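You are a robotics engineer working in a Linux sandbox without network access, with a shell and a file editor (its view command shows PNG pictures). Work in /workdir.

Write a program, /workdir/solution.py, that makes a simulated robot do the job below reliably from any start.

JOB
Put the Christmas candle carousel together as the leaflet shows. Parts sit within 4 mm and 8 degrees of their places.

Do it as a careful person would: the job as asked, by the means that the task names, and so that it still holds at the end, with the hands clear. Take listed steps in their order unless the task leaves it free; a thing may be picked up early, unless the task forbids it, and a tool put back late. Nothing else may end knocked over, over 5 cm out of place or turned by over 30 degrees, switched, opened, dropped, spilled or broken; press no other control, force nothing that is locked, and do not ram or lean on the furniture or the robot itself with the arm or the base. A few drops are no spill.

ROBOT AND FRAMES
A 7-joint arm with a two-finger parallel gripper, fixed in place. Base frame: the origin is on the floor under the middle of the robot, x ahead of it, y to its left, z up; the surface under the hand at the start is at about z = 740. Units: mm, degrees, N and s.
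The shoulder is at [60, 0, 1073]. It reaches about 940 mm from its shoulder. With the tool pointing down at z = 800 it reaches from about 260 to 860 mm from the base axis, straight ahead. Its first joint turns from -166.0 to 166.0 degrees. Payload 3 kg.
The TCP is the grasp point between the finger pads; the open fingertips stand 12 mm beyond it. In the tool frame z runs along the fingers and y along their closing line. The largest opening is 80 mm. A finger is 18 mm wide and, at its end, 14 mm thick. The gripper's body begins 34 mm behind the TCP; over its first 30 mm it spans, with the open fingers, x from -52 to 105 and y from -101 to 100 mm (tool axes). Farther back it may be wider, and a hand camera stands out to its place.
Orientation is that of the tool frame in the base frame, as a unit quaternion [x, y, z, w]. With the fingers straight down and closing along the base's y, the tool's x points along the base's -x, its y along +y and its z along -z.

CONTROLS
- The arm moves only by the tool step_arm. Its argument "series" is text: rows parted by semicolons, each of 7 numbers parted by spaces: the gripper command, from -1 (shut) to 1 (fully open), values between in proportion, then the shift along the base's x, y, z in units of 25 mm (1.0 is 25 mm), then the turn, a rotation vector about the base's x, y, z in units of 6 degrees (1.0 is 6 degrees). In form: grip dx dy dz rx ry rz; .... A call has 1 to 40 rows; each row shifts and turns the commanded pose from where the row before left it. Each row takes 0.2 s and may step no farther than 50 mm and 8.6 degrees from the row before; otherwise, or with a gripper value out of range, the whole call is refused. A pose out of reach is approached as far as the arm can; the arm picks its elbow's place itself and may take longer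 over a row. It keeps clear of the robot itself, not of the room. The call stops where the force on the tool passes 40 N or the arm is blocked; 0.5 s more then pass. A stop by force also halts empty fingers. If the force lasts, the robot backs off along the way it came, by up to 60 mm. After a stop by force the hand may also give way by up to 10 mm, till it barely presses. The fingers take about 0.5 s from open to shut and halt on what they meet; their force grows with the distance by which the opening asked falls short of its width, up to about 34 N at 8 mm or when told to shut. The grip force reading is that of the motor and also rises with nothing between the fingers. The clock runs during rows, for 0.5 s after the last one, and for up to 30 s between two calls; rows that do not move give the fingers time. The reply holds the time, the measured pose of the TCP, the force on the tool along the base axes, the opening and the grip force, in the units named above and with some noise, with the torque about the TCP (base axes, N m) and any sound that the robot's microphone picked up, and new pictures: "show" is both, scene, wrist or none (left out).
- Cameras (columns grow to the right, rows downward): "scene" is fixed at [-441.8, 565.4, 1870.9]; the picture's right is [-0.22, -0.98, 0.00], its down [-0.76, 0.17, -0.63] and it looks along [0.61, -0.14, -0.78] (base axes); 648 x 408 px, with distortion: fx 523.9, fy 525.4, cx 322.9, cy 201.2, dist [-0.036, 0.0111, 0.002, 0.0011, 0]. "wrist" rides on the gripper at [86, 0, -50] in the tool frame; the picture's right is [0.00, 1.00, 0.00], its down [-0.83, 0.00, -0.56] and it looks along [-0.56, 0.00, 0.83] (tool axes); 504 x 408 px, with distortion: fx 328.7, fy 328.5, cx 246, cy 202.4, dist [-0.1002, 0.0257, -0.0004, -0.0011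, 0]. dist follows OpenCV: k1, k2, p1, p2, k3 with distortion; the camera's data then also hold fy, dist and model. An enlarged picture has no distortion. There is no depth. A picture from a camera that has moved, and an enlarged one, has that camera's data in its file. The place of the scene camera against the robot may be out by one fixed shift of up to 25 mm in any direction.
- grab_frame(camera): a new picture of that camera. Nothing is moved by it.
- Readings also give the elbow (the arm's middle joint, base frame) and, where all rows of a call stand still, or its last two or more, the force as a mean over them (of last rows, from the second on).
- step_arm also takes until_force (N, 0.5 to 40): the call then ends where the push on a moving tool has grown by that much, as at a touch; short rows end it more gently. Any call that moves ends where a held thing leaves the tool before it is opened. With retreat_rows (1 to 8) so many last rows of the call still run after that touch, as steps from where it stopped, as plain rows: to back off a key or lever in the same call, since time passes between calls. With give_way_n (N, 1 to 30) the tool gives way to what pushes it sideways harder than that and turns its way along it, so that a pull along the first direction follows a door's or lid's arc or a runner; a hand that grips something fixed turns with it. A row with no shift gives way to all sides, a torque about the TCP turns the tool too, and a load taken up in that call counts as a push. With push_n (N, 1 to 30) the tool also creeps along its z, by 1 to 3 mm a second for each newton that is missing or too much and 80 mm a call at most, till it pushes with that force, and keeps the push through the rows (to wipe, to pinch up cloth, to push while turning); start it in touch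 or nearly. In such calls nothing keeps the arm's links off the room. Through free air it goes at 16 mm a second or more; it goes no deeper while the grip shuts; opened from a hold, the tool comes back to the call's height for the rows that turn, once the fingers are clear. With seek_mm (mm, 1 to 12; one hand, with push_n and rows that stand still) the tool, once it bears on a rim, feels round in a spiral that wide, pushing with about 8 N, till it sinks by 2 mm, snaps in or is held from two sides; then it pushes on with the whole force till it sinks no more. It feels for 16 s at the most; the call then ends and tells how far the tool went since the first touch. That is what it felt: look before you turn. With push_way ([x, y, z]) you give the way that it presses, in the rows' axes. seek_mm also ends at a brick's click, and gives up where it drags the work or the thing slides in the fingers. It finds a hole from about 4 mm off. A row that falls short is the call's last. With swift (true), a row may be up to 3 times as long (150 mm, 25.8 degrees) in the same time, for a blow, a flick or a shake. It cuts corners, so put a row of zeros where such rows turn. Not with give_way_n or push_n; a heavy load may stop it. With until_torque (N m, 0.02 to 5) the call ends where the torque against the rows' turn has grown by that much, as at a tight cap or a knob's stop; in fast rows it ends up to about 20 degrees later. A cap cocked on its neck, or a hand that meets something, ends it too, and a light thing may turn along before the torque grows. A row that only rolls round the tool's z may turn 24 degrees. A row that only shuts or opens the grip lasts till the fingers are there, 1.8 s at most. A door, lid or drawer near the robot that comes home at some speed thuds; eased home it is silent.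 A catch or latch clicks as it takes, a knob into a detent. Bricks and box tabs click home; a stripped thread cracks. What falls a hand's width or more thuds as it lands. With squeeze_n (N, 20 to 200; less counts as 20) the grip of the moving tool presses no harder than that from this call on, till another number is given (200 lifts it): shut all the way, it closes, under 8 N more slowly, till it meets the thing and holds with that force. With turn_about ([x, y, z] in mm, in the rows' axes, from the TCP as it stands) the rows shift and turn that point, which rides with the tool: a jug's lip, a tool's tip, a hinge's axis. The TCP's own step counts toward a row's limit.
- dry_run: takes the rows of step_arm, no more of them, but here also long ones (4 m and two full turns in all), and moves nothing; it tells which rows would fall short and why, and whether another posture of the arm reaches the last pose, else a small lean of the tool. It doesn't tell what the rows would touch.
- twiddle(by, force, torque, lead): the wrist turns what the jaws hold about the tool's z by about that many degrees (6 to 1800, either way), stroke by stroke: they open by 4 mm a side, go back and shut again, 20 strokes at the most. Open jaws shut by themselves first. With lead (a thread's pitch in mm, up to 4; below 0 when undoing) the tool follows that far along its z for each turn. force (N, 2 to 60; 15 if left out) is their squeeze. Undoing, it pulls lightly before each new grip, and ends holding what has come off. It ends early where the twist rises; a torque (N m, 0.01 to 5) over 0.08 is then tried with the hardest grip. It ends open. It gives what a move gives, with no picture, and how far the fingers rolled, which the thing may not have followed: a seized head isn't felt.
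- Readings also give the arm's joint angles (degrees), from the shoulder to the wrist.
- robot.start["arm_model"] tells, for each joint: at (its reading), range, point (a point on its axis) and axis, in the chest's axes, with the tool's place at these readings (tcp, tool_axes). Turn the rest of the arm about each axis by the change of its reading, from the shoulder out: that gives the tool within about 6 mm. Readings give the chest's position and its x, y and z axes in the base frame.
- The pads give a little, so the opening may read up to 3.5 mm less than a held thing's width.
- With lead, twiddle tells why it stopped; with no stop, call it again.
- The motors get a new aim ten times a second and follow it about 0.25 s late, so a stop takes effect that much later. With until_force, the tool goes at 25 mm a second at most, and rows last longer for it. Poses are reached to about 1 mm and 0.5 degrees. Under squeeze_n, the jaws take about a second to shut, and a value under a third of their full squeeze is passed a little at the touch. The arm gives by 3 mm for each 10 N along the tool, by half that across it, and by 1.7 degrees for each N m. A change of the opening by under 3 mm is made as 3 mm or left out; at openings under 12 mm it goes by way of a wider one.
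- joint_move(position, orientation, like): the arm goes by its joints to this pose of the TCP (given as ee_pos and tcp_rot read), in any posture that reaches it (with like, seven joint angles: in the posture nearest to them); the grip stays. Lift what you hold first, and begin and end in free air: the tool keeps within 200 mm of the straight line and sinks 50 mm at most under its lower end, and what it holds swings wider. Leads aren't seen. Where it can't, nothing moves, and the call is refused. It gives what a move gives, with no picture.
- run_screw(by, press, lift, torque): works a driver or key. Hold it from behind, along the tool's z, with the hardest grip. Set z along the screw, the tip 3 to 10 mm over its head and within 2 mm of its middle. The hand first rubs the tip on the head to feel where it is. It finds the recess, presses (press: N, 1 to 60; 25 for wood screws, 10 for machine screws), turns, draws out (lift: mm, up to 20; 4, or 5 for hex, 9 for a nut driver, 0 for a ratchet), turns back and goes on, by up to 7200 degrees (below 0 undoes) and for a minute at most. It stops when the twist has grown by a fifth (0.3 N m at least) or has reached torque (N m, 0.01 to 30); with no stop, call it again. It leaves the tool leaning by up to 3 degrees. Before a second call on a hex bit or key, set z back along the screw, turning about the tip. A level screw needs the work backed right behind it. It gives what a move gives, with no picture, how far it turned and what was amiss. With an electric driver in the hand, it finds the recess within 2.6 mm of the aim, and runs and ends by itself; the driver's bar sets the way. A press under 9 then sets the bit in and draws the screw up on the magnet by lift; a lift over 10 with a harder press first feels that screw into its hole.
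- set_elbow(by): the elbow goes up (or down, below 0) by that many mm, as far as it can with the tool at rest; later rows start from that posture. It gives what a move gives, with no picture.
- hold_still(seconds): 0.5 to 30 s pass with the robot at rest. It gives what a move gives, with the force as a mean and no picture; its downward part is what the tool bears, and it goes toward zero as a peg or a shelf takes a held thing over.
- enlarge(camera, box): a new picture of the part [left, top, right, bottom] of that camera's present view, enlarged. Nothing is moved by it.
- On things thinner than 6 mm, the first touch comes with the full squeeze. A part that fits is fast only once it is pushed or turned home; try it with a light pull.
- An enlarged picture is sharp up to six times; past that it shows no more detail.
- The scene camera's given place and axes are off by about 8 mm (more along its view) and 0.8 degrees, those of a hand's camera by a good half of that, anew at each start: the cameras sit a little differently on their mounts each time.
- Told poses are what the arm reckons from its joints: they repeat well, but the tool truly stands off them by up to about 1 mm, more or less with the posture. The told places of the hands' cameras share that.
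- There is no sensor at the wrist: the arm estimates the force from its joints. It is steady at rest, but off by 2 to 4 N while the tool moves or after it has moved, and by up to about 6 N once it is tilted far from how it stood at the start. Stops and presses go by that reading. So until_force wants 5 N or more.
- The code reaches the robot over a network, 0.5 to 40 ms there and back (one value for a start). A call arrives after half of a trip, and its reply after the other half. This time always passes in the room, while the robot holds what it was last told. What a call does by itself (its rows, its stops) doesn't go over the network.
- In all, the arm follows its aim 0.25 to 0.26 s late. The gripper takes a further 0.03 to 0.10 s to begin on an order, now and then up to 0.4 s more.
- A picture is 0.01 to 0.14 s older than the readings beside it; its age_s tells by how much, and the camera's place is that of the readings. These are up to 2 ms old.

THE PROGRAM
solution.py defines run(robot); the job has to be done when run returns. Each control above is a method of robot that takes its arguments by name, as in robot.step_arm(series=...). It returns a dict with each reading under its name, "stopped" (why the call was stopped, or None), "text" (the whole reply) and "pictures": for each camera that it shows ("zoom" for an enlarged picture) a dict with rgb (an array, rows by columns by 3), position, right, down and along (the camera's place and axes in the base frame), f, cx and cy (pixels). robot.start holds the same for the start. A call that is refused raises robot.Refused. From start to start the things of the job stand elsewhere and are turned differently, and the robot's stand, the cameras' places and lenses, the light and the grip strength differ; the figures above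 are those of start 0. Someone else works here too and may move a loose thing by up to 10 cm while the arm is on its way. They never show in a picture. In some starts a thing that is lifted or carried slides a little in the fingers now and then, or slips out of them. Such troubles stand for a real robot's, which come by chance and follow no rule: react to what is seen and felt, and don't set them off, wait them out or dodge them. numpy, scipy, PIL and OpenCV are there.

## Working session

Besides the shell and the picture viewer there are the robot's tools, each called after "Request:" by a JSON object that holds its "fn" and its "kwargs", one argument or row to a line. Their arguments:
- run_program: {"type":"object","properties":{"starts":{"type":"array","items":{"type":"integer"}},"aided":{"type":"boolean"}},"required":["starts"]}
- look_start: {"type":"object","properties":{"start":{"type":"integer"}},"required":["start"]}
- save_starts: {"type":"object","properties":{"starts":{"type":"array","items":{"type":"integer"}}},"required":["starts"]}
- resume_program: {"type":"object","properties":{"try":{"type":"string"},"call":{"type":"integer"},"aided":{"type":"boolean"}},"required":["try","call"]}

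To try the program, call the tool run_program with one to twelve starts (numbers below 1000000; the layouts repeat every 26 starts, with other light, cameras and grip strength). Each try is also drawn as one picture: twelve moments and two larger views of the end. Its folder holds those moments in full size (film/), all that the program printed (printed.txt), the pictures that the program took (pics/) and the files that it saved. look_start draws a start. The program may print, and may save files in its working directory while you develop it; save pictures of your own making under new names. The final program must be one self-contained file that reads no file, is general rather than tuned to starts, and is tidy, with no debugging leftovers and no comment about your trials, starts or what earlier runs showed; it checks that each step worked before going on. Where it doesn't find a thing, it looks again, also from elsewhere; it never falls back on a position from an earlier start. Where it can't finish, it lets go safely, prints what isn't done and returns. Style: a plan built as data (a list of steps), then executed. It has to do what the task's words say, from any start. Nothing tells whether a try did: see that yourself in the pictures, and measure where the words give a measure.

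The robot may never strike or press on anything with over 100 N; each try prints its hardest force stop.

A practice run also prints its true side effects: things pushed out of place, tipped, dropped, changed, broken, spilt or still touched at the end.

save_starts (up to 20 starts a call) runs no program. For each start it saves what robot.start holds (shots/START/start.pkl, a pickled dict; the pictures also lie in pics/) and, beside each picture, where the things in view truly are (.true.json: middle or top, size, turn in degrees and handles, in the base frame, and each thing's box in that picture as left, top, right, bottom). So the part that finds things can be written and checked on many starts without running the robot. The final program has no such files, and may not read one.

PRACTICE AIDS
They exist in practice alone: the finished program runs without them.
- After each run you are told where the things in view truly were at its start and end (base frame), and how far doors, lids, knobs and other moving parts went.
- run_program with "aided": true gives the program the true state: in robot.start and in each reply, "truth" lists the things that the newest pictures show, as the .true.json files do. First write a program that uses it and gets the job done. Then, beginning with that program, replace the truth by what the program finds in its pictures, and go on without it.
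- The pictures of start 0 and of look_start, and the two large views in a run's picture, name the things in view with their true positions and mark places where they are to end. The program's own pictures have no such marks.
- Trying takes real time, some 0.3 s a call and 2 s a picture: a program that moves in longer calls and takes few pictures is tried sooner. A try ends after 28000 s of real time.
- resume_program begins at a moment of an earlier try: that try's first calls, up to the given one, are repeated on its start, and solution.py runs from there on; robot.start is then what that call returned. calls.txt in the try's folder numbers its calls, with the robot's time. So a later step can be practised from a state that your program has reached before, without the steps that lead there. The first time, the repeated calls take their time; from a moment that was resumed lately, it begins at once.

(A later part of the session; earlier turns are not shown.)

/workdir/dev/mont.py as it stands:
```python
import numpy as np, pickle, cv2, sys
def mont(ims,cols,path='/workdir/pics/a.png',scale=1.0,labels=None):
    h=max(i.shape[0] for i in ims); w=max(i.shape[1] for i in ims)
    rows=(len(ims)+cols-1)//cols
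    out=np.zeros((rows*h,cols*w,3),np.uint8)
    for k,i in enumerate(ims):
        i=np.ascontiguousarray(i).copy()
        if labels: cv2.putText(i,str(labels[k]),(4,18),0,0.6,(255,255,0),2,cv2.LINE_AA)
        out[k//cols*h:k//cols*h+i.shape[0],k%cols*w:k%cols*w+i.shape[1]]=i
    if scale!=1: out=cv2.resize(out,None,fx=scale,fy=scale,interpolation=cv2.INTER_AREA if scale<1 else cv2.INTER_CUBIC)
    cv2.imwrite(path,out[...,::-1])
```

```bash
cd /workdir/dev; cat p5_plan.py
```

```text
# ---------------------------------------------------------------- room to move

# Boxes that enclose the hand behind the fingers: x, y and z ranges in the tool's frame.
BODY = [(-20, 20, -101, 101, -48, -34), (-25, 25, -101, 101, -75, -48), (-31, 31, -101, 101, -112, -75),
        (-52, -18, -18, 18, -81, -44), (74, 109, -13, 13, -83, -52), (20, 80, -5, 5, -97, -68),
        (-44, 44, -44, 44, -170, -108), (-25, 25, -87, -44, -150, -112)]
WANTED_GAPS = np.array([4.] * 4 + [12.] * len(BODY))
HOVER = 70.


def hand(opening):
    side = opening / 2
    finger = [(-9, 9, side, side + 14, -7, 12), (-11, 11, side + 2, side + 25, -34, -7)]
    return np.reshape(finger + [(a, b, -d, -c, e, f) for a, b, c, d, e, f in finger] + BODY, (-1, 3, 2))


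def heights(tool, boxes):
    return tool[2, 3] - TABLE + (boxes * tool[2, :3, None]).min(2).sum(1)


def above(tool, height):
    """The pose drawn back as steeply upward as the plane of the fingers allows."""
    return shift(*height * unit(Z - tool[2, 1] * tool[:3, 1])) @ tool


class Room:
    """Things as obstacles for the hand, its load and the arm."""

    def __init__(self, arm, things):
        self.arm, self.points = arm, np.vstack([np.zeros(3)] + [thing.cloud for thing in things])
        self.tree = cKDTree(self.points)

    def hand_gaps(self, tool, boxes, within):
        points = apply(inverse(tool), self.points[((self.points - tool[:3, 3]) ** 2).sum(1) < (190 + within) ** 2])
        low, high = boxes[..., 0], boxes[..., 1]
        points = points[((points > low.min(0) - within) & (points < high.max(0) + within)).all(1), None]
        gaps = np.linalg.norm(np.maximum(np.maximum(low - points, points - high), 0), axis=2)
        return np.minimum(gaps.min(0, initial=within), heights(tool, boxes))

    def arm_gaps(self, joints):
        centres, radii = self.arm.balls(joints)
        return (np.minimum(self.tree.query(centres)[0], centres[..., 2] - TABLE) - radii).min(1)

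    def gap(self, points):
        return self.tree.query(points, distance_upper_bound=100)[0].min(initial=100)

    def costs(self, tools, opening, strict=1.):
        """How awkward it is to come down to each pose: infinite where there is no reach or no room.

        `strict` scales the margins, so that a plan survives small changes while it is carried out.
        """
        tools, boxes, costs = np.reshape(tools, (-1, 4, 4)), hand(opening), np.full(len(tools), np.inf)
        least, margin = strict / 4, 8 * strict
        some = np.flatnonzero([(heights(tool, boxes) >= least * WANTED_GAPS).all() for tool in tools])
        if not len(some):
            return costs
        joints, reached = self.arm.solve(tools[some], margin=margin)
        reached &= self.arm.solve([above(tool, HOVER) for tool in tools[some]], joints, margin)[1]
        costs[some] = np.where(reached & (self.arm_gaps(joints) > 5 * strict), self.arm.strain(joints), np.inf)
        for i in np.flatnonzero(costs < np.inf):
            shares = np.ones(len(boxes))
            for height in (0, 12, 25, 45, 70, 110, 160, 220):
                shares = np.minimum(shares, self.hand_gaps(above(tools[i], height), boxes, 12) / WANTED_GAPS)
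                if shares.min() < least:
                    break
            costs[i] += (1 / shares - 1).sum() if shares.min() >= least else np.inf
        return costs

    def passable(self, path, opening, load):
        """Whether a path of joint angles keeps well clear; `load` holds points in the tool's frame."""
        boxes = hand(opening)
        return self.arm_gaps(path).min() > 15 and all(
            self.hand_gaps(tool, boxes, 25).min() >= 25 and self.gap(apply(tool, load)) > 25
            and apply(tool, load)[:, 2].min() > TABLE + 45 for tool in self.arm.forward(path)[0])


# ---------------------------------------------------------------- grips

# `pose` is the tool's pose in the frame of the part.
Grip = namedtuple('Grip', 'pose width opening squeeze cost')

# Heights and widths of the places where each round part can be held; the first is the best for fitting it.
STEMS = {'turntable': [(125, 8), (95, 8), (65, 8)], 'snowman': [(38, 21), (27, 21), (10, 26.5)],
         'tree': [(31, 24), (14, 29)], 'candle': [(48, 14), (32, 14), (14, 14)],
         'post': [(86, 19), (50, 18.6), (12, 22)], 'hub': [(15, 58)]}
TILTS = (0, 12, -12, 24, -24, 36, -36, 46, -46, 56)


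def downward(x, y, z, yaw, tilt):
    return shift(x, y, z) @ turn(Z, yaw) @ DOWN @ turn(Y, tilt)


def tip_depth(tilt):
    """How far the fingertips' lowest corner lies below the TCP."""
    return 12 * np.cos(np.radians(tilt)) + 9 * abs(np.sin(np.radians(tilt)))


def fitting_grips(kind):
    """Grips from the part's top, with which it can be put in its seat."""
    if kind.shape is VANE:
        return [Grip(downward(2, 0, 12 + tip_depth(tilt), yaw, tilt), 9.4, 18, 34, abs(tilt) / 6)
                for tilt in TILTS[:5] for yaw in (0, 180)]
    if kind.shape is BRIDGE:
        return [Grip(downward(34, 0, 2 + tip_depth(tilt), 0, tilt), 28, 44, 34, abs(tilt) / 12)
                for tilt in TILTS if tilt > -20]
    height, width = STEMS[kind.name][0]
    ways = [(tilt, 0) for tilt in TILTS] + [(tilt, 6 * np.sign(tilt)) for tilt in TILTS if abs(tilt) > 30]
    return [Grip(turn(Z, yaw) @ downward(short, 0, max(height, 2 + tip_depth(tilt)), 0, tilt),
                 width, width + 15 - abs(short), 34, abs(tilt) / 15 + abs(short) / 2)
            for tilt, short in ways for yaw in range(0, 360 // kind.fold, 15)]


# Other places by which a vane can be pinched: closing axis, middle and width in its frame, and an added cost.
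BLADE_FRAME = shift(z=10) @ turn(X, BLADE_PITCH)
ENDS = [(Z, (1, 0, 2), 32, 0)]
OTHER_PINCHES = [
    (Y, (2, 0, 14), 9.4, 2), (X, (2, -2.5, 16), 18, 3), (X, (0, 0, -9), 8.8, 3), (X, (0, -1.5, -12), 8.8, 4),
    *((BLADE_FRAME[:3, 2], apply(BLADE_FRAME, (x, side * x / 7, 0)), 2.4, 4) for x in (45, 65) for side in (-1, 1))]


def pinches(thing, places):
    """Grips of a thing as it lies: square to each place, or more upright so that the fingers clear the table."""
    grips, edges = [], apply(thing.pose, thing.shape.edges[:, :3])
    for axis, point, width, cost in places:
        closing, anchor = thing.pose[:3, :3] @ axis, apply(thing.pose, point)
        slope = np.degrees(np.arcsin(np.clip(closing[2], -1, 1)))
        rolls = {np.sign(slope) * max(abs(slope) - skew, 0) for skew in (0, 15, 32)}
        offsets = product(range(-6, 7, 2), (6, 8)) if axis is X else [(0, 6)]
        for roll, side, tilt, (aside, depth) in product([r for r in rolls if abs(r) < 35], (0, 180), TILTS, offsets):
            skew = abs(slope - roll)
            opening = width + (14 if skew > 5 or width > 20 else 11)
            tool = (shift(*anchor) @ turn(Z, bearing(closing) - 90) @ turn(X, roll) @ downward(0, 0, 0, side, tilt)
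                    @ shift(np.clip(tilt / 5, -4, 4) + aside, 0, -depth))
            tool = above(tool, max(0, 1.5 - heights(tool, hand(opening)[:4]).min()))
            x, _, z = apply(inverse(tool), anchor)
            points = apply(inverse(tool), edges)
            pinched = edges[(np.abs(points[:, 0]) < 10) & (points[:, 2] < 13)] @ closing
            if abs(x) < 7.5 and z < 10.5 and pinched.size and np.ptp(pinched) < width + 1.5:
                grips.append(Grip(inverse(thing.pose) @ tool, width, opening, 20 if thing.shape is VANE else 34,
                                  cost + abs(tilt) / 12 + skew / 6 + abs(aside) / 4 + (depth - 6) / 3))
    return grips


def tipping_axis(thing):
    """The level axis, in a thing's frame, about which it leans."""
    return unit(np.cross(thing.pose[2, :3], Z))


def tipped(thing, angle):
    """The thing's resting pose if it leaned the same way as it does, but by this angle."""
    return resting(thing.shape, turn(tipping_axis(thing), angle))


def all_pinches(thing):
    if thing.shape is VANE:
        return pinches(thing, ENDS + OTHER_PINCHES)
    if thing.shape is BRIDGE:
        edge = 7 * np.sign(thing.pose[2, 1])
        return pinches(thing, [place for x in (0, 34, -34, 60, -60)
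                               for place in ((Z, (x, edge, 6), 12, abs(x) / 30), (Y, (x, 0, 6), 28, abs(x) / 30))])
    axis = tipping_axis(thing)
    return pinches(thing, [(axis, (0, 0, height), width, k) for k, (height, width) in enumerate(STEMS[thing.kind.name])])


def direct_grips(thing):
    """Grips with which a part can go from where it lies to its seat."""
    if lean(thing.pose) < 40:
        return fitting_grips(thing.kind)
    return all_pinches(thing) if thing.kind.name in STEMS else []


# ---------------------------------------------------------------- choosing the next move

# A goal is a pose in which a part is let go, and the one in which it then rests; only a seat has a holder.
Goal = namedtuple('Goal', 'pose lands holder cost')
Move = namedtuple('Move', 'cost thing spin grip goals')

BLADE_EDGE = apply(BLADE_FRAME, [(*corner, -1.2) for corner in BLADE[:2]])
ON_EDGE = (shift(*BLADE_EDGE[0]) @ turn(unit(BLADE_EDGE[1] - BLADE_EDGE[0]), BLADE_PITCH - 90)
           @ shift(*-BLADE_EDGE[0]))
# Places round the vane rack where a blade can lie flat on it with its block hanging over.
LEDGES = [turn(Z, side) @ shift(x, y, RACK_TOP) @ turn(Z, yaw) @ BLADE_FLAT for side in (0, 180)
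          for x, y, yaw in [(-171, 0, -7)] + [(x, -41.5, yaw) for x in range(-125, 126, 25) for yaw in (83, 93)]]


class Planner:
    """Finds the easiest way to take a part and to put it down again."""

    def __init__(self, arm, world):
        self.arm, self.world, self.failed = arm, world, []

    def room(self, *leave, finished=False):
        """The known things as obstacles; `finished` adds the carousel as it is going to stand."""
        things = [thing for thing in self.world.things if thing not in leave]
        if finished:
            poses = {'base': self.world.all('base')[0].pose}
            for step in PLAN:
                things += [Thing(KINDS[step.part], poses[step.holder] @ seat) for seat in step.seats]
                poses[step.part] = things[-1].pose
        return Room(self.arm, things)

    def seats(self, step):
        return [Goal(shift(z=step.short) @ seat @ spin, seat @ spin, self.world.all(step.holder)[0], 0)
                for seat in self.world.seats(step) for spin in spins(KINDS[step.part])]

    @staticmethod
    def goal_costs(room, goals, grip, strict=1.):
        tools = [goal.pose @ grip.pose for goal in goals]
        return room.costs(tools, grip.width + 7, strict) + [goal.cost for goal in goals]

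    def moves(self, thing, grips, goals):
        """The best move of the thing to one of the goals, as a list that is empty if there is none."""
        if not grips or not goals:
            return []
        turns = spins(thing.kind) if lean(thing.pose) < 40 else [EYE]
        ways = list(product(grips, turns))
        tools = np.array([thing.pose @ spin @ grip.pose for grip, spin in ways])
        takes = np.array([grip.cost for grip, _ in ways], float)
        for failed in self.failed:
            takes += [8 * (distance(tool, failed) < 8 and angle_between(tool, failed) < 20) for tool in tools]
        here, there = self.room(), self.room(thing)
        for opening in {grip.opening for grip in grips}:
            some = [i for i, (grip, _) in enumerate(ways) if grip.opening == opening]
            takes[some] += here.costs(tools[some], opening)
        takes = takes.reshape(len(grips), -1)
        best = Move(np.inf, *[None] * 4)
        for i in np.argsort(takes.min(1)):
            hopeful = [goal for goal in goals if takes[i].min() + goal.cost < best.cost]
            if hopeful:
                cost = takes[i].min() + self.goal_costs(there, hopeful, grips[i]).min()
                if cost < best.cost:
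                    best = Move(cost, thing, turns[takes[i].argmin()], grips[i], goals)
        return [best] if best.thing else []

    def ledges(self, vane, seats, release):
        """Goals from which a vane comes to lie on the flat of its blade, where it can be taken for a seat."""
        racks, room = self.world.all('vane rack'), self.room(vane)
        others = self.room(vane, *racks)
        flats = [rack.pose @ ledge for rack in racks for ledge in LEDGES
                 if others.gap(apply(rack.pose @ ledge, VANE.cloud)) > 12]
        costs = np.min([room.costs([flat @ grip.pose for flat in flats], grip.opening) + grip.cost
                        + self.goal_costs(room, seats, grip).min(initial=np.inf if seats else 0)
                        for grip in fitting_grips(vane.kind)[:6]], 0)
        return [Goal(shift(z=.7) @ flat @ release, flat, None, cost) for flat, cost in zip(flats, costs) if cost < np.inf]

    @staticmethod
    def ease(room, thing):
        """The cost of the easiest grip with which the thing can go on toward its seat."""
        grips = fitting_grips(thing.kind) if lean(thing.pose) < 40 else pinches(thing, ENDS)
        return min((room.costs([thing.pose @ spin @ grip.pose for spin in spins(thing.kind)], grip.opening).min()
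                    + grip.cost for grip in grips if grip.cost < 2.5), default=np.inf)

    def clearings(self, thing, rest, step):
        """Poses of a thing in the widest clearings near it, turned in steps of so many degrees."""
        room = self.room(thing, finished=True)
        spots = GRID[::8, ::8][shrink(self.world.top, 20)[::8, ::8] > 0]
        spots = spots[np.abs(np.linalg.norm(spots - self.arm.shoulder[:2], axis=1) - 550) < 170]
        merits = (np.minimum(cKDTree(room.points[:, :2]).query(spots)[0], 110)
                  - np.linalg.norm(spots - thing.middle[:2], axis=1) / 15)
        poses = [on_table(*spot, yaw) @ shift(*-apply(rest, thing.shape.middle)[:2]) @ rest
                 for spot, yaw in product(spots[np.argsort(-merits)[:4]], range(0, 360, step))]
        return [pose for pose in poses if room.gap(apply(pose, thing.shape.cloud)) > 25]

    def free_spots(self, thing):
        """Goals on the bare table where the thing is easy to take again.

        A thing that has fallen over need only be turned so far that it tips the rest of the way.
        """
        room, rest = self.room(thing, finished=True), thing.kind.rests[0]
        if thing.shape is VANE:
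            roll = np.degrees(np.arctan2(*thing.pose[2, 1:3])) % 360
            leans = map(lying_vane, (-112, -118, -124) if 120 < roll < 215 else (0, 6, 12) if 40 < roll <= 120 else ())
        else:
            leans = [tipped(thing, angle) for angle in range(thing.kind.steady % 10, thing.kind.steady + 1, 10)
                     if 10 < angle < lean(thing.pose) - 20]
        releases = [(shift(z=.3) @ rest, 0)] + [(shift(z=height) @ pose, 1 + k + height / 4)
                                                for k, pose in enumerate(leans) for height in (.3, 8, 16, 24)]
        spots = [(pose, self.ease(room, Thing(thing.kind, pose))) for pose in self.clearings(thing, rest, 30)]
        return [Goal(pose @ inverse(rest) @ release, pose, None, ease + cost)
                for (pose, ease), (release, cost) in product(spots, releases) if ease < np.inf]

    def lying_spots(self, thing):
        """Goals where a fallen part lies free, with its top toward the robot, so that it can be stood up."""
        poses = [pose for fall in thing.kind.falls for pose in self.clearings(thing, tipped(thing, lean(fall)), 30)
                 if unit(pose[:2, 2]) @ unit(self.arm.shoulder[:2] - pose[:2, 3]) > .7]
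        return [Goal(shift(z=height) @ pose, pose, None, height) for pose in poses for height in (.3, 5)]

    def any_spots(self, thing):
        """Goals on the bare table for a thing in whatever way it hangs in the hand."""
        return [Goal(shift(z=height) @ pose, pose, None, height) for height in (0, 8, 20, 40)
                for pose in self.clearings(thing, resting(thing.shape, frame(axes=thing.pose[:3, :3])), 45)]

    def moves_aside(self, thing):
        """Moves that put a thing where it is easier to take."""
        if thing.shape is VANE:
            goals = self.free_spots(thing) if lean(thing.pose) > 55 else self.ledges(thing, [], EYE)
            return self.moves(thing, all_pinches(thing), goals)
        if lean(thing.pose) < 3:
            return self.moves(thing, fitting_grips(thing.kind), self.free_spots(thing))
        grips = all_pinches(thing) + (fitting_grips(thing.kind) if lean(thing.pose) < 40 else [])
        return self.moves(thing, grips, self.free_spots(thing)) or self.moves(thing, grips, self.lying_spots(thing))

    def neighbours(self, things):
        """The loose parts that stand close to any of these things."""
        return [other for step in PLAN for other in self.world.loose(step.part) if other not in things
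                and any(np.linalg.norm(other.middle - thing.middle) < 130 for thing in things)]

    def boxed_in(self):
        """The loose parts that will be hard to take once the carousel stands."""
        now, then = self.room(), self.room(finished=True)
        return [thing for thing in self.world.things if thing.shape in (BRIDGE, VANE)
                and self.ease(then, thing) >= self.ease(now, thing) + 3]

    def next_move(self, step):
        """A move to a seat if there is one, or else one that makes such a move possible."""
        loose, seats = self.world.loose(step.part), self.seats(step)
        loose = [thing for thing in loose if any(distance(thing.pose, seat.lands) < 25 for seat in seats)] or loose
        moves = [move for thing in loose for move in self.moves(thing, direct_grips(thing), seats)]
        moves = moves or [move for vane in loose if vane.shape is VANE and vane.pose[2, 1] < -.85
                          for move in self.moves(vane, pinches(vane, ENDS), self.ledges(vane, seats, ON_EDGE))]
        moves = moves or [move for thing in loose for move in self.moves_aside(thing)]
        moves = moves or [move for thing in self.neighbours(loose) for move in self.moves_aside(thing)]
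        if not moves:
            raise Trouble(f'no {step.part} can be taken', loose[0].middle[:2] if loose else None)
        return min(moves, key=lambda move: move.cost)
```

```bash
cd /workdir/dev; cat p6_job.py
```

```text
# ---------------------------------------------------------------- the job

# Views of the table: degrees off its middle, distance from the shoulder, slant and distance of the camera.
SURVEY = [(side, 480, 8, 440) for side in (45, 15, -15, -45)] + [(side, 760, 24, 460) for side in (-36, -12, 12, 36)]
SECOND_SURVEY = [(side, radius, 35, 420) for radius, sides in ((560, range(-54, 55, 27)), (800, range(45, -46, -18)))
                 for side in sides]
# Views of one place: heading, slant and distance of the camera.
ROUND_BASE = [(0, 34, 330), (-100, 34, 330), (-100, 10, 260), (0, 10, 260), (150, 10, 260), (150, 34, 330)]
ROUND_POINT = [(-110, 28, 380), (0, 10, 380), (110, 28, 380)]
# Offsets with which a part is tried in its seat; the first axis is the one along which the camera judges worst.
NUDGES = [(0, 0), (1.4, 0), (-1.4, 0), (0, 1.4), (0, -1.4), (2.8, 0), (-2.8, 0)]
# Shares of a thing's edges that must be found for it to count as seen, and as seen well.
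SEEN, GOOD = .4, .6


class Job:
    """Carries out the steps, looking before and after each move."""

    def __init__(self, robot):
        self.arm, self.world = Arm(robot), World()
        self.planner = Planner(self.arm, self.world)
        self.load = self.grip = self.held = None
        self.examined = []
        wrist = View(robot.start['pictures']['wrist'], self.arm.pose, self.arm.opening)
        self.camera = inverse(wrist.tool) @ wrist.pose
        self.heading = self.table_heading(View(robot.start['pictures']['scene'], self.arm.pose, self.arm.opening))

    def table_heading(self, scene):
        scene.sort_colours(table_tint([scene]))
        _, labels, sizes, _ = cv2.connectedComponentsWithStats(np.uint8(scene.colours['table']))
        top = scene.ground()[labels == 1 + sizes[1:, cv2.CC_STAT_AREA].argmax()]
        return bearing(cv2.minAreaRect(np.float32(top))[0] - self.arm.shoulder[:2])

    def lost(self, thing, text):
        """Forgets where a thing is, and gives the trouble to raise."""
        self.world.things.remove(thing)
        return Trouble(f'the {thing.kind.name} {text}', thing.middle[:2])

    # ---- moving

    def check_load(self):
        if self.load and self.arm.now['stopped']:
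            self.arm.wait(1)
        if self.load and self.arm.opening < min(self.grip.width / 2, 3):
            thing, self.load = self.load, None
            raise self.lost(thing, 'slipped out of the fingers')

    def carried(self):
        """Points of the load in the tool's frame."""
        return apply(self.load.local, self.load.shape.cloud[::3]) if self.load else np.zeros((1, 3))

    def line(self, tool, speed=150., **options):
        free = self.arm.line(tool, speed, **options)
        self.check_load()
        return free

    def raised(self, tool, joints, lift):
        """A reachable pose that much higher, drawn toward the shoulder or turned if need be, with its joint angles."""
        inward = unit((self.arm.shoulder - tool[:3, 3]) * (1, 1, 0))
        poses = [shift(*lift * (Z + share * inward)) @ tool @ turn(Z, angle)
                 for angle in (0, 10, -10) for share in (0, .2, .4, .7)]
        joints, reached = self.arm.solve(poses, joints, margin=2)
        return (poses[reached.argmax()], joints[reached.argmax()]) if reached.any() else (None, None)

    def travel(self, tool):
        """Goes to a pose on the lowest way that clears everything."""
        arm, room, load = self.arm, self.planner.room(self.load), self.carried()
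        ends = [(arm.aim, arm.joints), (tool, arm.solve([tool], margin=3)[0][0])]
        lowest = [min(heights(pose, hand(arm.opening)).min(), apply(pose, load)[:, 2].min() - TABLE)
                  for pose, _ in ends]
        for level in range(70, 400, 40):
            (first, start), (last, end) = (self.raised(*end, max(0, level - low)) for end, low in zip(ends, lowest))
            if first is not None and last is not None and room.passable(between(start, end, 3), arm.opening, load):
                break
        else:
            raise Trouble('there is no clear way')
        arrived = distance(first, arm.aim) < 1 or self.line(first)
        for joints in np.linspace(start, end, int(np.abs(end - start)[:6].max() / 50) + 2)[1:]:
            arrived = arrived and arm.swing(joints)
            self.check_load()
        if not arrived or distance(tool, arm.aim) > 1 and not self.line(tool):
            raise Trouble('the arm was stopped on its way')

    # ---- looking

    def look(self):
        """Takes a picture, and sees in it how the load lies in the hand."""
        view = View(self.arm.picture(), self.arm.pose, self.arm.opening)
        view.pose = view.pose @ self.world.mount
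        self.check_load()
        if self.load:
            self.sight_load(view)
            view.near.append((self.load.shape, self.load.pose))
        return view if self.world.tint is None else self.world.take_in(view)

    def look_at(self, target, heading, slant, reach):
        """Pictures of a point, from as near the given side as the arm can get: one, or none."""
        heading += bearing(target - self.arm.shoulder)
        tools = [shift(*target) @ turn(Z, heading + aside) @ turn(Y, -slant - more)
                 @ frame((0, 0, reach + farther), np.c_[Y, X, -Z]) @ inverse(self.camera)
                 for farther in (0, 100) for more in (0, 12, 24) for aside in (0, 25, -25, 60, -60)]
        joints, reached = self.arm.solve(tools)
        room = self.planner.room(self.load)
        for tool, angles in zip(np.array(tools)[reached], joints[reached]):
            if room.passable(angles[None], 80, self.carried()):
                self.travel(tool)
                if not self.load and self.arm.jaws < 79:
                    self.arm.grip(80)
                return [self.look()]
        return []

    def look_round(self, target, ways):
        return [view for way in ways for view in self.look_at(target, *way)]

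    def sweep(self, places):
        centre = on_table(*self.arm.shoulder[:2], self.heading)
        return [view for side, radius, slant, reach in places
                for view in self.look_at(apply(centre @ turn(Z, side), (radius, 0, 0)), 0, slant, reach)]

    def survey(self):
        """Finds the table and the base, calibrates the camera on the base, and then finds the rest."""
        world = self.world
        world.things, world.mount = [], EYE
        self.line(shift(z=max(0, TABLE + 350 - self.arm.aim[2, 3])) @ self.arm.aim)
        views = self.sweep(SURVEY)
        world.map_table(views)
        for name in ('base', 'leaflet', 'turntable'):
            world.find(KINDS[name], views)
        close = [view for base in world.all('base') for view in self.look_round(base.middle, ROUND_BASE)]
        if not close or not world.calibrate(close):
            return False
        views += close
        for view in views:
            view.pose = view.pose @ world.mount
        world.things = world.all('base')
        world.map_table(views)
        if not world.find_all(views, fallen=False):
            world.find_all(views + self.sweep(SECOND_SURVEY))
        return True

    def search(self, place):
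        """Looks round a place, and then all over the table, until nothing is missing."""
        views = self.look_round(np.r_[place, TABLE + 10], ROUND_POINT)
        for places in (SURVEY, SECOND_SURVEY):
            if views and self.world.update(views):
                return
            views += self.sweep(places)
        self.world.update(views)

    def first_doubt(self, place):
        """Whether a place has not been looked over for a doubt before."""
        new = all(np.linalg.norm(place - other) > 60 for other in self.examined)
        self.examined += [place] * new
        return new

    def check_room(self, view):
        """Raises a trouble where something unknown is seen round the hand."""
        if len(self.world.strays(view)):
            self.world.touch_up(view)
        for place in self.world.strays(view):
            if self.first_doubt(place):
                raise Trouble('something has been moved', place)

    def match(self, thing, views, spread, starts, pivot):
        """The best fit of a thing, with all that it carries, near its known pose."""
        shape, cover, fits = self.world.whole(thing), self.world.cover(*self.world.rigid(thing)), []
        for start in starts:
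            pose = pivot @ start @ inverse(pivot) @ thing.pose
            fit = refine(shape, pose, views, spread, cover, pivot @ start, reaches=(12, 8, 5, 3, 2))
            fits.append(fit._replace(support=fit.support - (.02 + 6 / (fit.count + 6)) * bool(fits)))
            if fits[0].support > GOOD:
                break
        return max(fits, key=lambda fit: fit.support)

    def sight(self, thing, *arguments):
        """Takes over the best fit if the pictures bear it out; gives its support."""
        fit = self.match(thing, *arguments)
        note('  sight', thing.kind.name, fit.pose, fit.support, fit.count)
        if fit.support > SEEN:
            thing.pose = fit.pose
        return fit.support

    def sight_loose(self, thing, view):
        starts = [shift(x, y) for x, y in ((0, 0), (5, 0), (-5, 0), (0, 5), (0, -5))]
        pivot = frame(thing.middle) @ turn(Z, bearing(thing.pose[:3, 0]))
        spread = [4, 4, 0, 0, 0, 5 * (thing.kind.fold != ROUND or lean(thing.pose) > 40)]
        if thing.shape is VANE:
            starts += [turn(axis, angle) for axis in (X, Z) for angle in (10, -10)]
            pivot[:3, 3], spread = thing.pose[:3, 3], [4, 4, .7, 2.5, 2, 5]
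        support = self.sight(thing, [view], spread, starts, pivot)
        fill = self.world.fill(thing.shape, thing.pose, {view: self.world.evidence(thing.kind, view, thing)})
        if support <= SEEN or fill < -.1 or thing.shape is VANE and support < .55 and self.first_doubt(thing.middle[:2]):
            raise self.lost(thing, 'is not where it was')
        if thing.shape in ROTORS:
            self.world.spin(thing, [view])

    def sight_load(self, view):
        """Fits the load close to where it was gripped, unless it has plainly slid."""
        load, tool = self.load, self.arm.pose
        down = tool[:3, :3].T @ -Z
        starts = [shift(*slide * down) @ turn(Y, angle) for slide in (0, 5, 10, 16) for angle in (0, 12, -12, 24, -24)]
        starts += [turn(X, roll) @ turn(Y, angle) for roll in (14, -14, 28, -28) for angle in (0, 10, -10)]
        slid = self.match(load, [view], [1.5, 1, 3, 3, 4, 3], starts, tool)
        load.local = self.held
        if slid.support > max(SEEN, self.sight(load, [view], [.6, .5, 1.5, 1.5, 1, 2], [EYE], tool) + .05):
            load.pose = slid.pose
            note('  slid', inverse(self.held) @ load.local, slid.support)
            self.held = load.local

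    def sight_holder(self, holder, view):
        """Fits the thing that is to take a part, unless too little of it shows; tells whether it is still there."""
        if len(view.outline(holder.shape, holder.pose, self.world.cover(holder))[0]) < 80:
            return True
        if holder.shape in ROTORS:
            self.world.spin(holder, [view])
        return self.sight(holder, [view], PLAY[holder.shape], [EYE], holder.pose) > SEEN

    def sight_fitted(self, thing, views):
        spread = [1.5, 1.5, 1, 2, 2, 5 * (thing.kind.fold != ROUND)]
        starts = [shift(z=height) for height in (0, 4, 8)]
        return self.sight(thing, views, spread, starts, frame(thing.pose[:3, 3])) > SEEN

    # ---- handling

    def take(self, move):
        """Picks a part up; declines if it is found too far from where the move was planned for."""
        arm, thing, grip = self.arm, move.thing, move.grip
        planned = thing.pose @ move.spin
        arm.grip(grip.opening)
        self.travel(above(planned @ grip.pose, HOVER))
        view = self.look()
        self.sight_loose(thing, view)
        self.check_room(view)
        thing.pose = like(thing.kind, thing.pose, planned)
        turned = rotation_between(planned, thing.pose)
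        if distance(planned, thing.pose) > 6 or abs(turned[2]) > 10 or np.hypot(*turned[:2]) > 6:
            return False
        tool = turn(Z, turned[2]) @ planned @ grip.pose
        tool[:2, 3] = (thing.pose @ grip.pose)[:2, 3]
        if self.line(above(tool, 40)) and (self.line(tool, 25, until_force=10) or distance(tool, arm.pose) < 2.5):
            if grip.width < 3:
                # The pads straighten a leaning blade, which would press its lower edge into the table.
                arm.grip(7, squeeze_n=grip.squeeze)
                self.line(shift(z=3) @ tool, 25)
            arm.grip(0, squeeze_n=grip.squeeze)
            note('  gripped', arm.opening, arm.pose)
            if max(grip.width - 4, 1) < arm.opening < grip.width + 5:
                thing.attach(arm)
                thing.local = shift(y=-(thing.local @ grip.pose)[1, 3]) @ thing.local
                self.load, self.grip, self.held = thing, grip, thing.local
                self.line(above(tool, 25), 50)
                self.line(above(tool, HOVER))
                self.look()
                return True
            arm.grip(grip.opening)
        self.planner.failed.append(tool)
        self.line(above(tool, HOVER))
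        raise self.lost(thing, 'could not be gripped')

    def choose(self, goals):
        """The easiest goal for the part as it really lies in the hand, or None."""
        grip = self.grip._replace(pose=inverse(self.load.local))
        costs = self.planner.goal_costs(self.planner.room(self.load), goals, grip, strict=.5)
        return goals[costs.argmin()] if (costs < np.inf).any() else None

    def let_go(self, pose):
        thing, self.load = self.load, None
        self.arm.grip(max(self.grip.width, self.arm.opening) + 7)
        thing.holder = None
        thing.pose = pose
        self.line(above(self.arm.aim, 25), 50)
        self.line(above(self.arm.aim, HOVER - 25))

    def set_down(self, goal):
        def tool(height):
            return shift(z=height) @ goal.pose @ inverse(self.load.local)

        self.travel(tool(45))
        self.check_room(self.look())
        if self.choose([goal]):
            self.line(tool(12))
            self.line(tool(0), 15, until_force=7)
            self.let_go(goal.lands)

    def insert(self, step, goal):
        """Puts the part in the hand in its seat, and sees where it has come to rest."""
        thing, holder = self.load, goal.holder
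        seat = inverse(holder.pose) @ goal.lands

        def tool(height):
            return shift(z=height) @ holder.pose @ seat @ inverse(thing.local)

        def align():
            view, planned = self.look(), holder.pose @ seat
            if not self.sight_holder(holder, view) or distance(planned, holder.pose @ seat) > 10:
                raise Trouble(f'the {holder.kind.name} is not where it was', holder.pose[:2, 3])
            return view

        def inside():
            return self.arm.pose[2, 3] - tool(step.short)[2, 3] < min(5, .45 * (step.depth - step.short))

        self.travel(tool(step.depth + 35))
        self.check_room(align())
        if not self.choose([goal._replace(pose=shift(z=step.short) @ holder.pose @ seat)]):
            return
        for nudge in NUDGES:
            self.line(tool(step.depth + 10), 25, until_force=12)
            offset = shift(*apply(turn(Z, bearing(align().pose[:3, 1])), (*nudge, 0)))
            if self.line(offset @ tool(step.depth + 3), 25, until_force=12):
                self.line(offset @ tool(step.short), 15, until_force=7)
                if not inside() and holder.shape is BASE:
                    note('  seek', self.arm.pose[2, 3] - tool(step.short)[2, 3])
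                    self.arm.seek()
            note('  inserted', self.arm.pose[2, 3] - tool(step.short)[2, 3], np.array(nudge), np.array(self.arm.now['ft_force']), self.arm.pose)
            if inside():
                break
        else:
            self.line(tool(step.depth + 35), 60)
            self.unload()
            raise Trouble(f'the {step.part} does not go in', holder.pose[:2, 3])
        self.let_go(holder.pose @ seat)
        views = [self.look()]
        self.sight_holder(holder, views[0])
        thing.pose = holder.pose @ seat @ (DROOP if thing.shape is VANE else EYE)
        if not (self.sight_fitted(thing, views) and self.seat_of(thing, step) is not None):
            if not self.sight_fitted(thing, views + self.look_round(thing.middle, ROUND_POINT)):
                raise self.lost(thing, 'is not in its seat')
        if thing.shape in ROTORS:
            self.world.spin(thing, views)

    def seat_of(self, thing, step, slack=1.):
        """The empty seat in which a loose part rests, or None."""
        for seat in self.world.seats(step):
            if distance(seat, thing.pose) < 12 and slack == 1: note('  seat', distance(seat, thing.pose), lean(inverse(seat) @ thing.pose))
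            if distance(seat, thing.pose) < 4 * slack and lean(inverse(seat) @ thing.pose) < 8 * slack:
                return seat
        return None

    def press(self, vane, seat):
        """Pushes a vane home with the shut fingers, since pulling it would lift the hub."""
        tools = [seat @ downward(4, 0, 29.5, yaw, 0) for yaw in (0, 180)]
        tool = tools[self.planner.room(*self.world.family(self.world.all('hub')[0]), vane).costs(tools, 0).argmin()]
        self.arm.grip(0, squeeze_n=20)
        self.travel(above(tool, 40))
        self.line(tool, 15, until_force=6)
        note('press', self.arm.pose[2, 3] - tool[2, 3])
        self.line(above(tool, HOVER), 60)
        vane.pose = seat

    def unload(self):
        """Puts the part in the hand down, if possible where it is easy to take again."""
        planner, thing = self.planner, self.load
        goal = self.choose(planner.free_spots(thing))
        if not goal and thing.shape is VANE:
            goal = self.choose(planner.ledges(thing, [], EYE))
        goal = goal or self.choose(planner.any_spots(thing))
        if not goal:
            raise Trouble(f'there is no place for the {thing.kind.name}')
        note('unload', goal.pose)
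        self.set_down(goal)

    def carry_out(self, move, step=None):
        """Takes a part and brings it to the best of the move's goals."""
        note('move', move.thing.kind.name, move.grip.width, move.cost, move.thing.pose, 'tool', move.thing.pose @ move.spin @ move.grip.pose)
        if self.take(move):
            if not self.choose(move.goals):
                self.planner.failed.append(self.load.pose @ move.grip.pose @ shift(z=HOVER))
            self.deliver(move.goals, step)

    def deliver(self, goals, step):
        goal = self.choose(goals)
        if not goal:
            self.unload()
        elif goal.holder:
            self.insert(step, goal)
        else:
            self.set_down(goal)

    # ---- steps; each of these makes one move and tells whether its aim has been reached

    def clear(self):
        """Puts aside the parts that the carousel would box in."""
        if self.load:
            self.unload()
            return False
        for thing in self.planner.boxed_in():
            for move in self.planner.moves_aside(thing):
                self.carry_out(move)
                return False
        return True

    def advance(self, step):
        for thing in self.world.loose(step.part):
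            seat = self.seat_of(thing, step, slack=3)
            if seat is not None and self.seat_of(thing, step) is None and thing.shape is VANE and not self.load:
                self.press(thing, seat)
            if self.seat_of(thing, step) is not None:
                thing.pose = seat @ (DROOP if thing.shape is VANE else turn(Z, bearing((inverse(seat) @ thing.pose)[:3, 0])))
                thing.attach(self.world.all(step.holder)[0])
                print(f'Fitted: {step.part}')
        if self.load:
            self.deliver(self.planner.seats(step) if self.load.kind.name == step.part else [], step)
        elif self.world.seats(step):
            self.carry_out(self.planner.next_move(step), step)
        else:
            return True
        return False

    def inspect(self):
        """Looks at the carousel from all round, and forgets the parts that are not seen in their seats."""
        world, (base,) = self.world, self.world.all('base')
        views = self.look_round(base.middle + 70 * Z, ROUND_POINT)
        world.follow(views)
        for thing in world.family(base)[1:]:
            fit = world.settle(thing.kind, thing.pose, views, thing)
            note('inspect', thing.kind.name, fit.support, fit.count, distance(fit.pose, thing.pose))
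            if fit.count > 60 and fit.support < .3 and world.family(thing) == [thing]:
                world.things.remove(thing)
        return True

    def persist(self, tries, action, *arguments):
        """Repeats an action until it reaches its aim, looking round after each trouble; tells whether it did."""
        place = None
        for _ in range(tries):
            try:
                if place is not None and self.world.all('base'):
                    self.search(place)
                place = None
                if action(*arguments):
                    return True
            except Trouble as trouble:
                note('TROUBLE', trouble)
                print(f'Looking again: {trouble}')
                place = self.arm.aim[:2, 3] if trouble.place is None else trouble.place
        return False

    def withdraw(self):
        """Puts down what the hand holds and lifts the hand clear."""
        if self.load:
            self.unload()
            return False
        if self.arm.aim[2, 3] < TABLE + 300:
            self.travel(on_table(*self.arm.shoulder[:2], self.heading) @ downward(450, 0, 350, 0, 0))
        return True


def run(robot):
    job = Job(robot)
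    if job.persist(3, job.survey):
        job.persist(10, job.clear)
        for _ in range(2):
            if not all(job.persist(10 + 6 * len(step.seats), job.advance, step) for step in PLAN):
                break
            if job.persist(2, job.inspect) and not any(job.world.seats(step) for step in PLAN):
                break
    job.persist(5, job.withdraw)
    left = [step.part for step in PLAN if job.world.seats(step) or not job.world.all(step.holder)]
    print(f'Not done: {", ".join(left)}' if left else 'The carousel is put together.')
```

```bash
cd /workdir/dev; cat hook.py lib.py build.py ed.py dry.py lg
```

```text
# ---- development hooks
import pickle, time, traceback
np.set_printoptions(precision=2, suppress=True, linewidth=200)
OUT = []; LOG = []; SHOTS = []; CTX = {}
def fmt(a):
    if isinstance(a,np.ndarray) and a.shape==(4,4):
        y,p,r=Rotation.from_matrix(a[:3,:3]).as_euler('ZYX',degrees=True) if abs(a[2,0])<.9999 else (bearing(a[:3,2]),90,0)
        return f'({a[0,3]:.1f} {a[1,3]:.1f} {a[2,3]:.1f}|{y:.1f} {p:.1f} {r:.1f})'
    if isinstance(a,np.ndarray): return str(np.round(a,1))
    return f'{a:.2f}' if isinstance(a,(float,np.floating)) else str(a)
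def note(*a): LOG.append(f"{CTX.get('calls',0):4d} "+' '.join(map(fmt,a)))
class Spy:
    def __init__(s,r): s.r=r; s.start=r.start; s.Refused=r.Refused
    def __getattr__(s,k):
        f=getattr(s.r,k)
        def g(**kw):
            CTX['calls']=CTX.get('calls',0)+1
            try: out=f(**kw)
            except s.Refused as e: note('REFUSED',k,str(e)[:200]); raise
            if out.get('stopped') and not kw.get('until_force'): note('STOP',k,out['stopped'],np.array(out['ee_pos']))
            elif out.get('stopped'): note('  stop',out['stopped'][8:18],np.array(out['ft_force']),np.array(out['ee_pos']))
            for line in out.get('text','').split('\n'):
                if 'sound' in line.lower() or 'heard' in line.lower(): note('SOUND',line[:150])
            if k=='grab_frame': CTX['truth']=out.get('truth'); CTX['pic']=out['pictures'][kw['camera']]
            return out
        return g
_look=Job.look
def look(self):
    try: return _look(self)
    finally:
        p=dict(CTX['pic']); p['rgb']=cv2.imencode('.png',p['rgb'])[1]
        th=self.world.things
        SHOTS.append(dict(call=CTX['calls'],pic=p,pose=self.arm.pose,opening=self.arm.opening,joints=self.arm.joints,mount=self.world.mount,tint=self.world.tint,truth=CTX['truth'],
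            things=[(t.kind.name,t.pose,'hand' if t.holder is self.arm else th.index(t.holder) if t.holder in th else None) for t in th]))
        note(f'  look #{len(SHOTS)-1}')
Job.look=look
_init=Job.__init__
def init(self,robot): _init(self,robot); CTX['job']=self
Job.__init__=init
_run=run
def run(robot):
    t=time.process_time(); t0=time.time()
    global print
    say=print; print=lambda *a: OUT.append(' '.join(map(str,a)))
    try: _run(Spy(robot))
    except Exception: OUT.append(traceback.format_exc()[-350:])
    print=say
    note('END cpu',time.process_time()-t,'wall',time.time()-t0)
    open('log.txt','w').write('\n'.join(LOG)+'\n')
    pickle.dump(dict(shots=SHOTS,top=CTX['job'].world.top,start={k:v for k,v in robot.start.items() if k!='pictures'}),open('shots.pkl','wb'))
    print(LOG[-1],'|',OUT[-1:],'| flags:',[' '.join(l.replace('TROUBLE','').split())[:42] for l in LOG if l.split()[1] in ('STOP','REFUSED','TROUBLE','SOUND')][:6])
import pickle, time, sys, os
from mont import mont
_D=os.path.dirname(os.path.abspath(__file__))
for _f in ('p0_head','p1_shapes','p2_see','p3_arm','p4_world','p5_plan','p6_job'):
    if os.path.exists(f'{_D}/{_f}.py'): exec(compile(open(f'{_D}/{_f}.py').read(),f'{_D}/{_f}.py','exec'))
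np.set_printoptions(precision=2,suppress=True,linewidth=200)
def draw(view,items,k=2,cover=True):
    im=cv2.resize(view.rgb,None,fx=k,fy=k,interpolation=cv2.INTER_CUBIC)
    for i,(s,p) in enumerate(items):
        P,_=view.outline(s,p,[c for j,c in enumerate(items) if j!=i] if cover else [])
        for u in view.project(apply(p,P)): cv2.circle(im,tuple(np.round((u+.5)*k-.5).astype(int)),1 if k>1.5 else 0,[(0,255,0),(255,0,255),(0,255,255),(255,255,0)][i%4],-1)
    return im
def load(s):
    d=pickle.load(open(f'/workdir/runs/014_start{s}/shots.pkl','rb')); T=[]
    for t in d['truth']:
        if not any(u['centre']==t['centre'] for u in T): T.append(t)
    return d,T,[View(x['pic'],x['pose'],x['opening']) for x in d['S']]
SH={'carousel base':(BASE,28.3),'carousel turntable':(TURNTABLE,73.5),'wooden tree':(TREE,29),'wooden snowman':(SNOWMAN,24.5),'carousel post':(POST,52),'carousel candle':(CANDLE,35),'carousel bridge':(BRIDGE,6),'fan hub':(HUB,22.3),'fan vane':(VANE,0)}
def truth_pose(t):
    sh,h=SH[t['name']]
    if sh is not VANE: return sh,shift(*t['centre'])@turn(Z,t['yaw'])@shift(z=-h)
    a=t['tilt']; R=turn(Y,-9.2)@turn(X,-90) if a>85 else turn(Y,-6.6)@turn(X,-79.7) if a>60 else turn(X,-28) if a>15 else turn(Y,a)
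    return sh,shift(*t['centre'])@turn(Z,t['yaw'])@R@shift(-37.5,0,-2.5)
NOTES=[]
def fmt(a):
    if isinstance(a,np.ndarray) and a.shape==(4,4):
        y,p,r=Rotation.from_matrix(a[:3,:3]).as_euler('ZYX',degrees=True) if abs(a[2,0])<.9999 else (bearing(a[:3,2]),90,0)
        return f'({a[0,3]:.1f} {a[1,3]:.1f} {a[2,3]:.1f}|{y:.1f} {p:.1f} {r:.1f})'
    if isinstance(a,np.ndarray): return str(np.round(a,2))
    return f'{a:.2f}' if isinstance(a,(float,np.floating)) else str(a)
def note(*a): NOTES.append(' '.join(map(fmt,a)))
def check(W,T):
    out=[]
    for t in T:
        sh,P=truth_pose(t); c=[x for x in W.things if x.shape is sh]
        if not c: out.append(f"MISS {t['name']}"); continue
        x=min(c,key=lambda x:np.linalg.norm(x.middle-apply(P,sh.middle))); e=np.linalg.norm(x.middle-apply(P,sh.middle))
        a=min(angle_between(P,x.pose@turn(Z,k*360/x.kind.fold)) for k in range(x.kind.fold)) if x.kind.fold!=ROUND else abs(lean(P)-lean(x.pose))
        if e>2.2 or a>3: out.append(f"{x.kind.name}@{t['centre'][:2]} t{t['tilt']} e{e:.1f} a{a:.0f}")
    return out
def topview(W,hl=(),k=.6,tools=()):
    im=np.full((int(1100*k),int(1600*k),3),40,np.uint8); px=lambda p:np.c_[(950-p[:,1])*k,(1050-p[:,0])*k].astype(int)
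    for t in W.things:
        for u in px(t.cloud): cv2.circle(im,tuple(u),0,(255,80,80) if t in hl else (200,200,160) if t.holder is None else (120,200,255),-1)
    for T,o in tools:
        for b in hand(o): cv2.polylines(im,[cv2.convexHull(px(apply(T,list(product(*b)))))],True,(0,255,0))
    cv2.circle(im,tuple(px(np.array([[60,0]]))[0]),int(796*k),(90,90,90)); cv2.circle(im,tuple(px(np.array([[60,0]]))[0]),5,(255,255,0))
    return im
class Run:
    def __init__(s,name):
        import glob
        s.dir=glob.glob(f'/workdir/runs/{name}')[0]; d=pickle.load(open(s.dir+'/shots.pkl','rb')); s.shots=d['shots']; s.top=d['top']; s.start=d['start']
    def world(s,i):
        x=s.shots[i]; W=World(); W.top,W.tint,W.mount=s.top,x['tint'],x['mount']; W.things=[Thing(KINDS[n],p) for n,p,h in x['things']]
        for t,(n,p,h) in zip(W.things,x['things']):
            if isinstance(h,int): t.attach(W.things[h])
        return W
    def view(s,i,mount=None):
        x=s.shots[i]; p=dict(x['pic']); p['rgb']=cv2.imdecode(p['rgb'],1); v=View(p,x['pose'],x['opening']); v.pose=v.pose@(x['mount'] if mount is None else mount)
        return s.world(i).take_in(v) if x['tint'] is not None else v
    def job(s,i):
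        class R: pass
        r=R(); r.start=dict(s.start); x=s.shots[i]; j=Job.__new__(Job); j.arm=Arm(r); j.world=s.world(i); j.planner=Planner(j.arm,j.world); j.load=j.grip=j.held=None; j.examined=[]
        j.arm.now=dict(r.start,ee_pos=x['pose'][:3,3],tcp_rot=Rotation.from_matrix(x['pose'][:3,:3]).as_quat(),opening=x['opening']); j.arm.now['joint angles']=x['joints']; j.arm.aim=x['pose']
        for t,(n,p,h) in zip(j.world.things,x['things']):
            if h=='hand': t.attach(j.arm); j.load=t; j.held=t.local
        return j
    def show(s,idx,k=1.3,cols=3,over=True):
        mont([(draw(s.view(i),s.world(i).cover() if over else [],k))[::-1,::-1] for i in idx],cols,labels=list(idx))
def at(name,calls,k=1.2):
    r=Run(name); out=[]
    for c in calls:
        i=min(range(len(r.shots)),key=lambda i:abs(r.shots[i]['call']-c)); j=r.job(i)
        im=draw(r.view(i),[(t.shape,t.pose) for t in j.world.things],k)[::-1,::-1].copy(); cv2.putText(im,f'{name[4:]} #{i} c{r.shots[i]["call"]}',(4,16),0,.55,(255,255,0),2); out.append(im)
    return out
import sys,re
src=''.join(open(f'/workdir/dev/{f}.py').read() for f in ('p0_head','p1_shapes','p2_see','p3_arm','p4_world','p5_plan','p6_job'))
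if len(sys.argv)>1: src=re.sub(r'(?m)^ *(if [^\n]*: )?note\(.*\n','',src)
else: src+='\n\n'+open('/workdir/dev/hook.py').read()
open('/workdir/solution.py','w').write(src); compile(src,'solution.py','exec'); print(len(src.split('\n')),'lines')
def sub(f,a,b,n=1):
    s=open('/workdir/dev/'+f).read(); assert s.count(a)>=1,(f,a); open('/workdir/dev/'+f,'w').write(s.replace(a,b) if n==0 else s.replace(a,b,n))
def between(f,a,b,new):
    s=open('/workdir/dev/'+f).read(); i=s.index(a); j=s.index(b,i+1) if b else len(s); open('/workdir/dev/'+f,'w').write(s[:i]+new+s[j:])
from lib import *
import glob
def dry(j,s):
    W=j.world; out=[]; t=time.time()
    def apply_move(m,tag):
        c=j.planner.goal_costs(j.planner.room(m.thing),m.goals,m.grip); g=m.goals[c.argmin()]
        if tag[0]=='E' or m.cost>9 or (not g.holder and g.lands[2,3]<750): out.append(f"{tag}{'' if g.holder else '^' if g.lands[2,3]>750 else '*'}{m.grip.width:.0f}:{m.cost:.0f}/{lean(m.thing.pose@m.spin@m.grip.pose@DOWN):.0f}")
        m.thing.holder=g.holder; m.thing.pose=g.lands; return g
    for k in range(8):
        ms=[]
        for x in j.planner.boxed_in():
            ms=j.planner.moves_aside(x)
            if ms: apply_move(ms[0],'E'+x.kind.name[:1]); break
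            out.append('E-none')
        if not ms: break
    for step in [s for s in PLAN for _ in s.seats]:
        for k in range(5):
            try: m=j.planner.next_move(step)
            except Trouble as e:
                L=W.loose(step.part); out.append('FAIL '+' '.join(fmt(x.pose) for x in L)); break
            if apply_move(m,step.part[:1]).holder: break
        else: out.append('LOOP')
        if out and out[-1].startswith('FAIL'): break
    print(s,len(W.things),round(time.time()-t),'s:',' '.join(out),flush=True)
def latest(s):
    return os.path.basename(os.path.dirname(sorted(glob.glob(f'/workdir/runs/0??_start{s}/shots.pkl'))[-1]))
if __name__=='__main__':
  for s in eval(sys.argv[1]):
    r=Run(latest(s)); i=min(k for k in range(len(r.shots)) if len(r.shots[k]['things'])>=20 or k==len(r.shots)-1); dry(r.job(i),s)
#!/bin/bash
# lg RUN_START from to
awk -v a=$2 -v b=$3 '$1>=a && $1<=b' /workdir/runs/$1/log.txt | grep -v ' find ' | awk '/look #/{printf "%s ",$3; next}{print}' | cut -c1-${4:-135}
```

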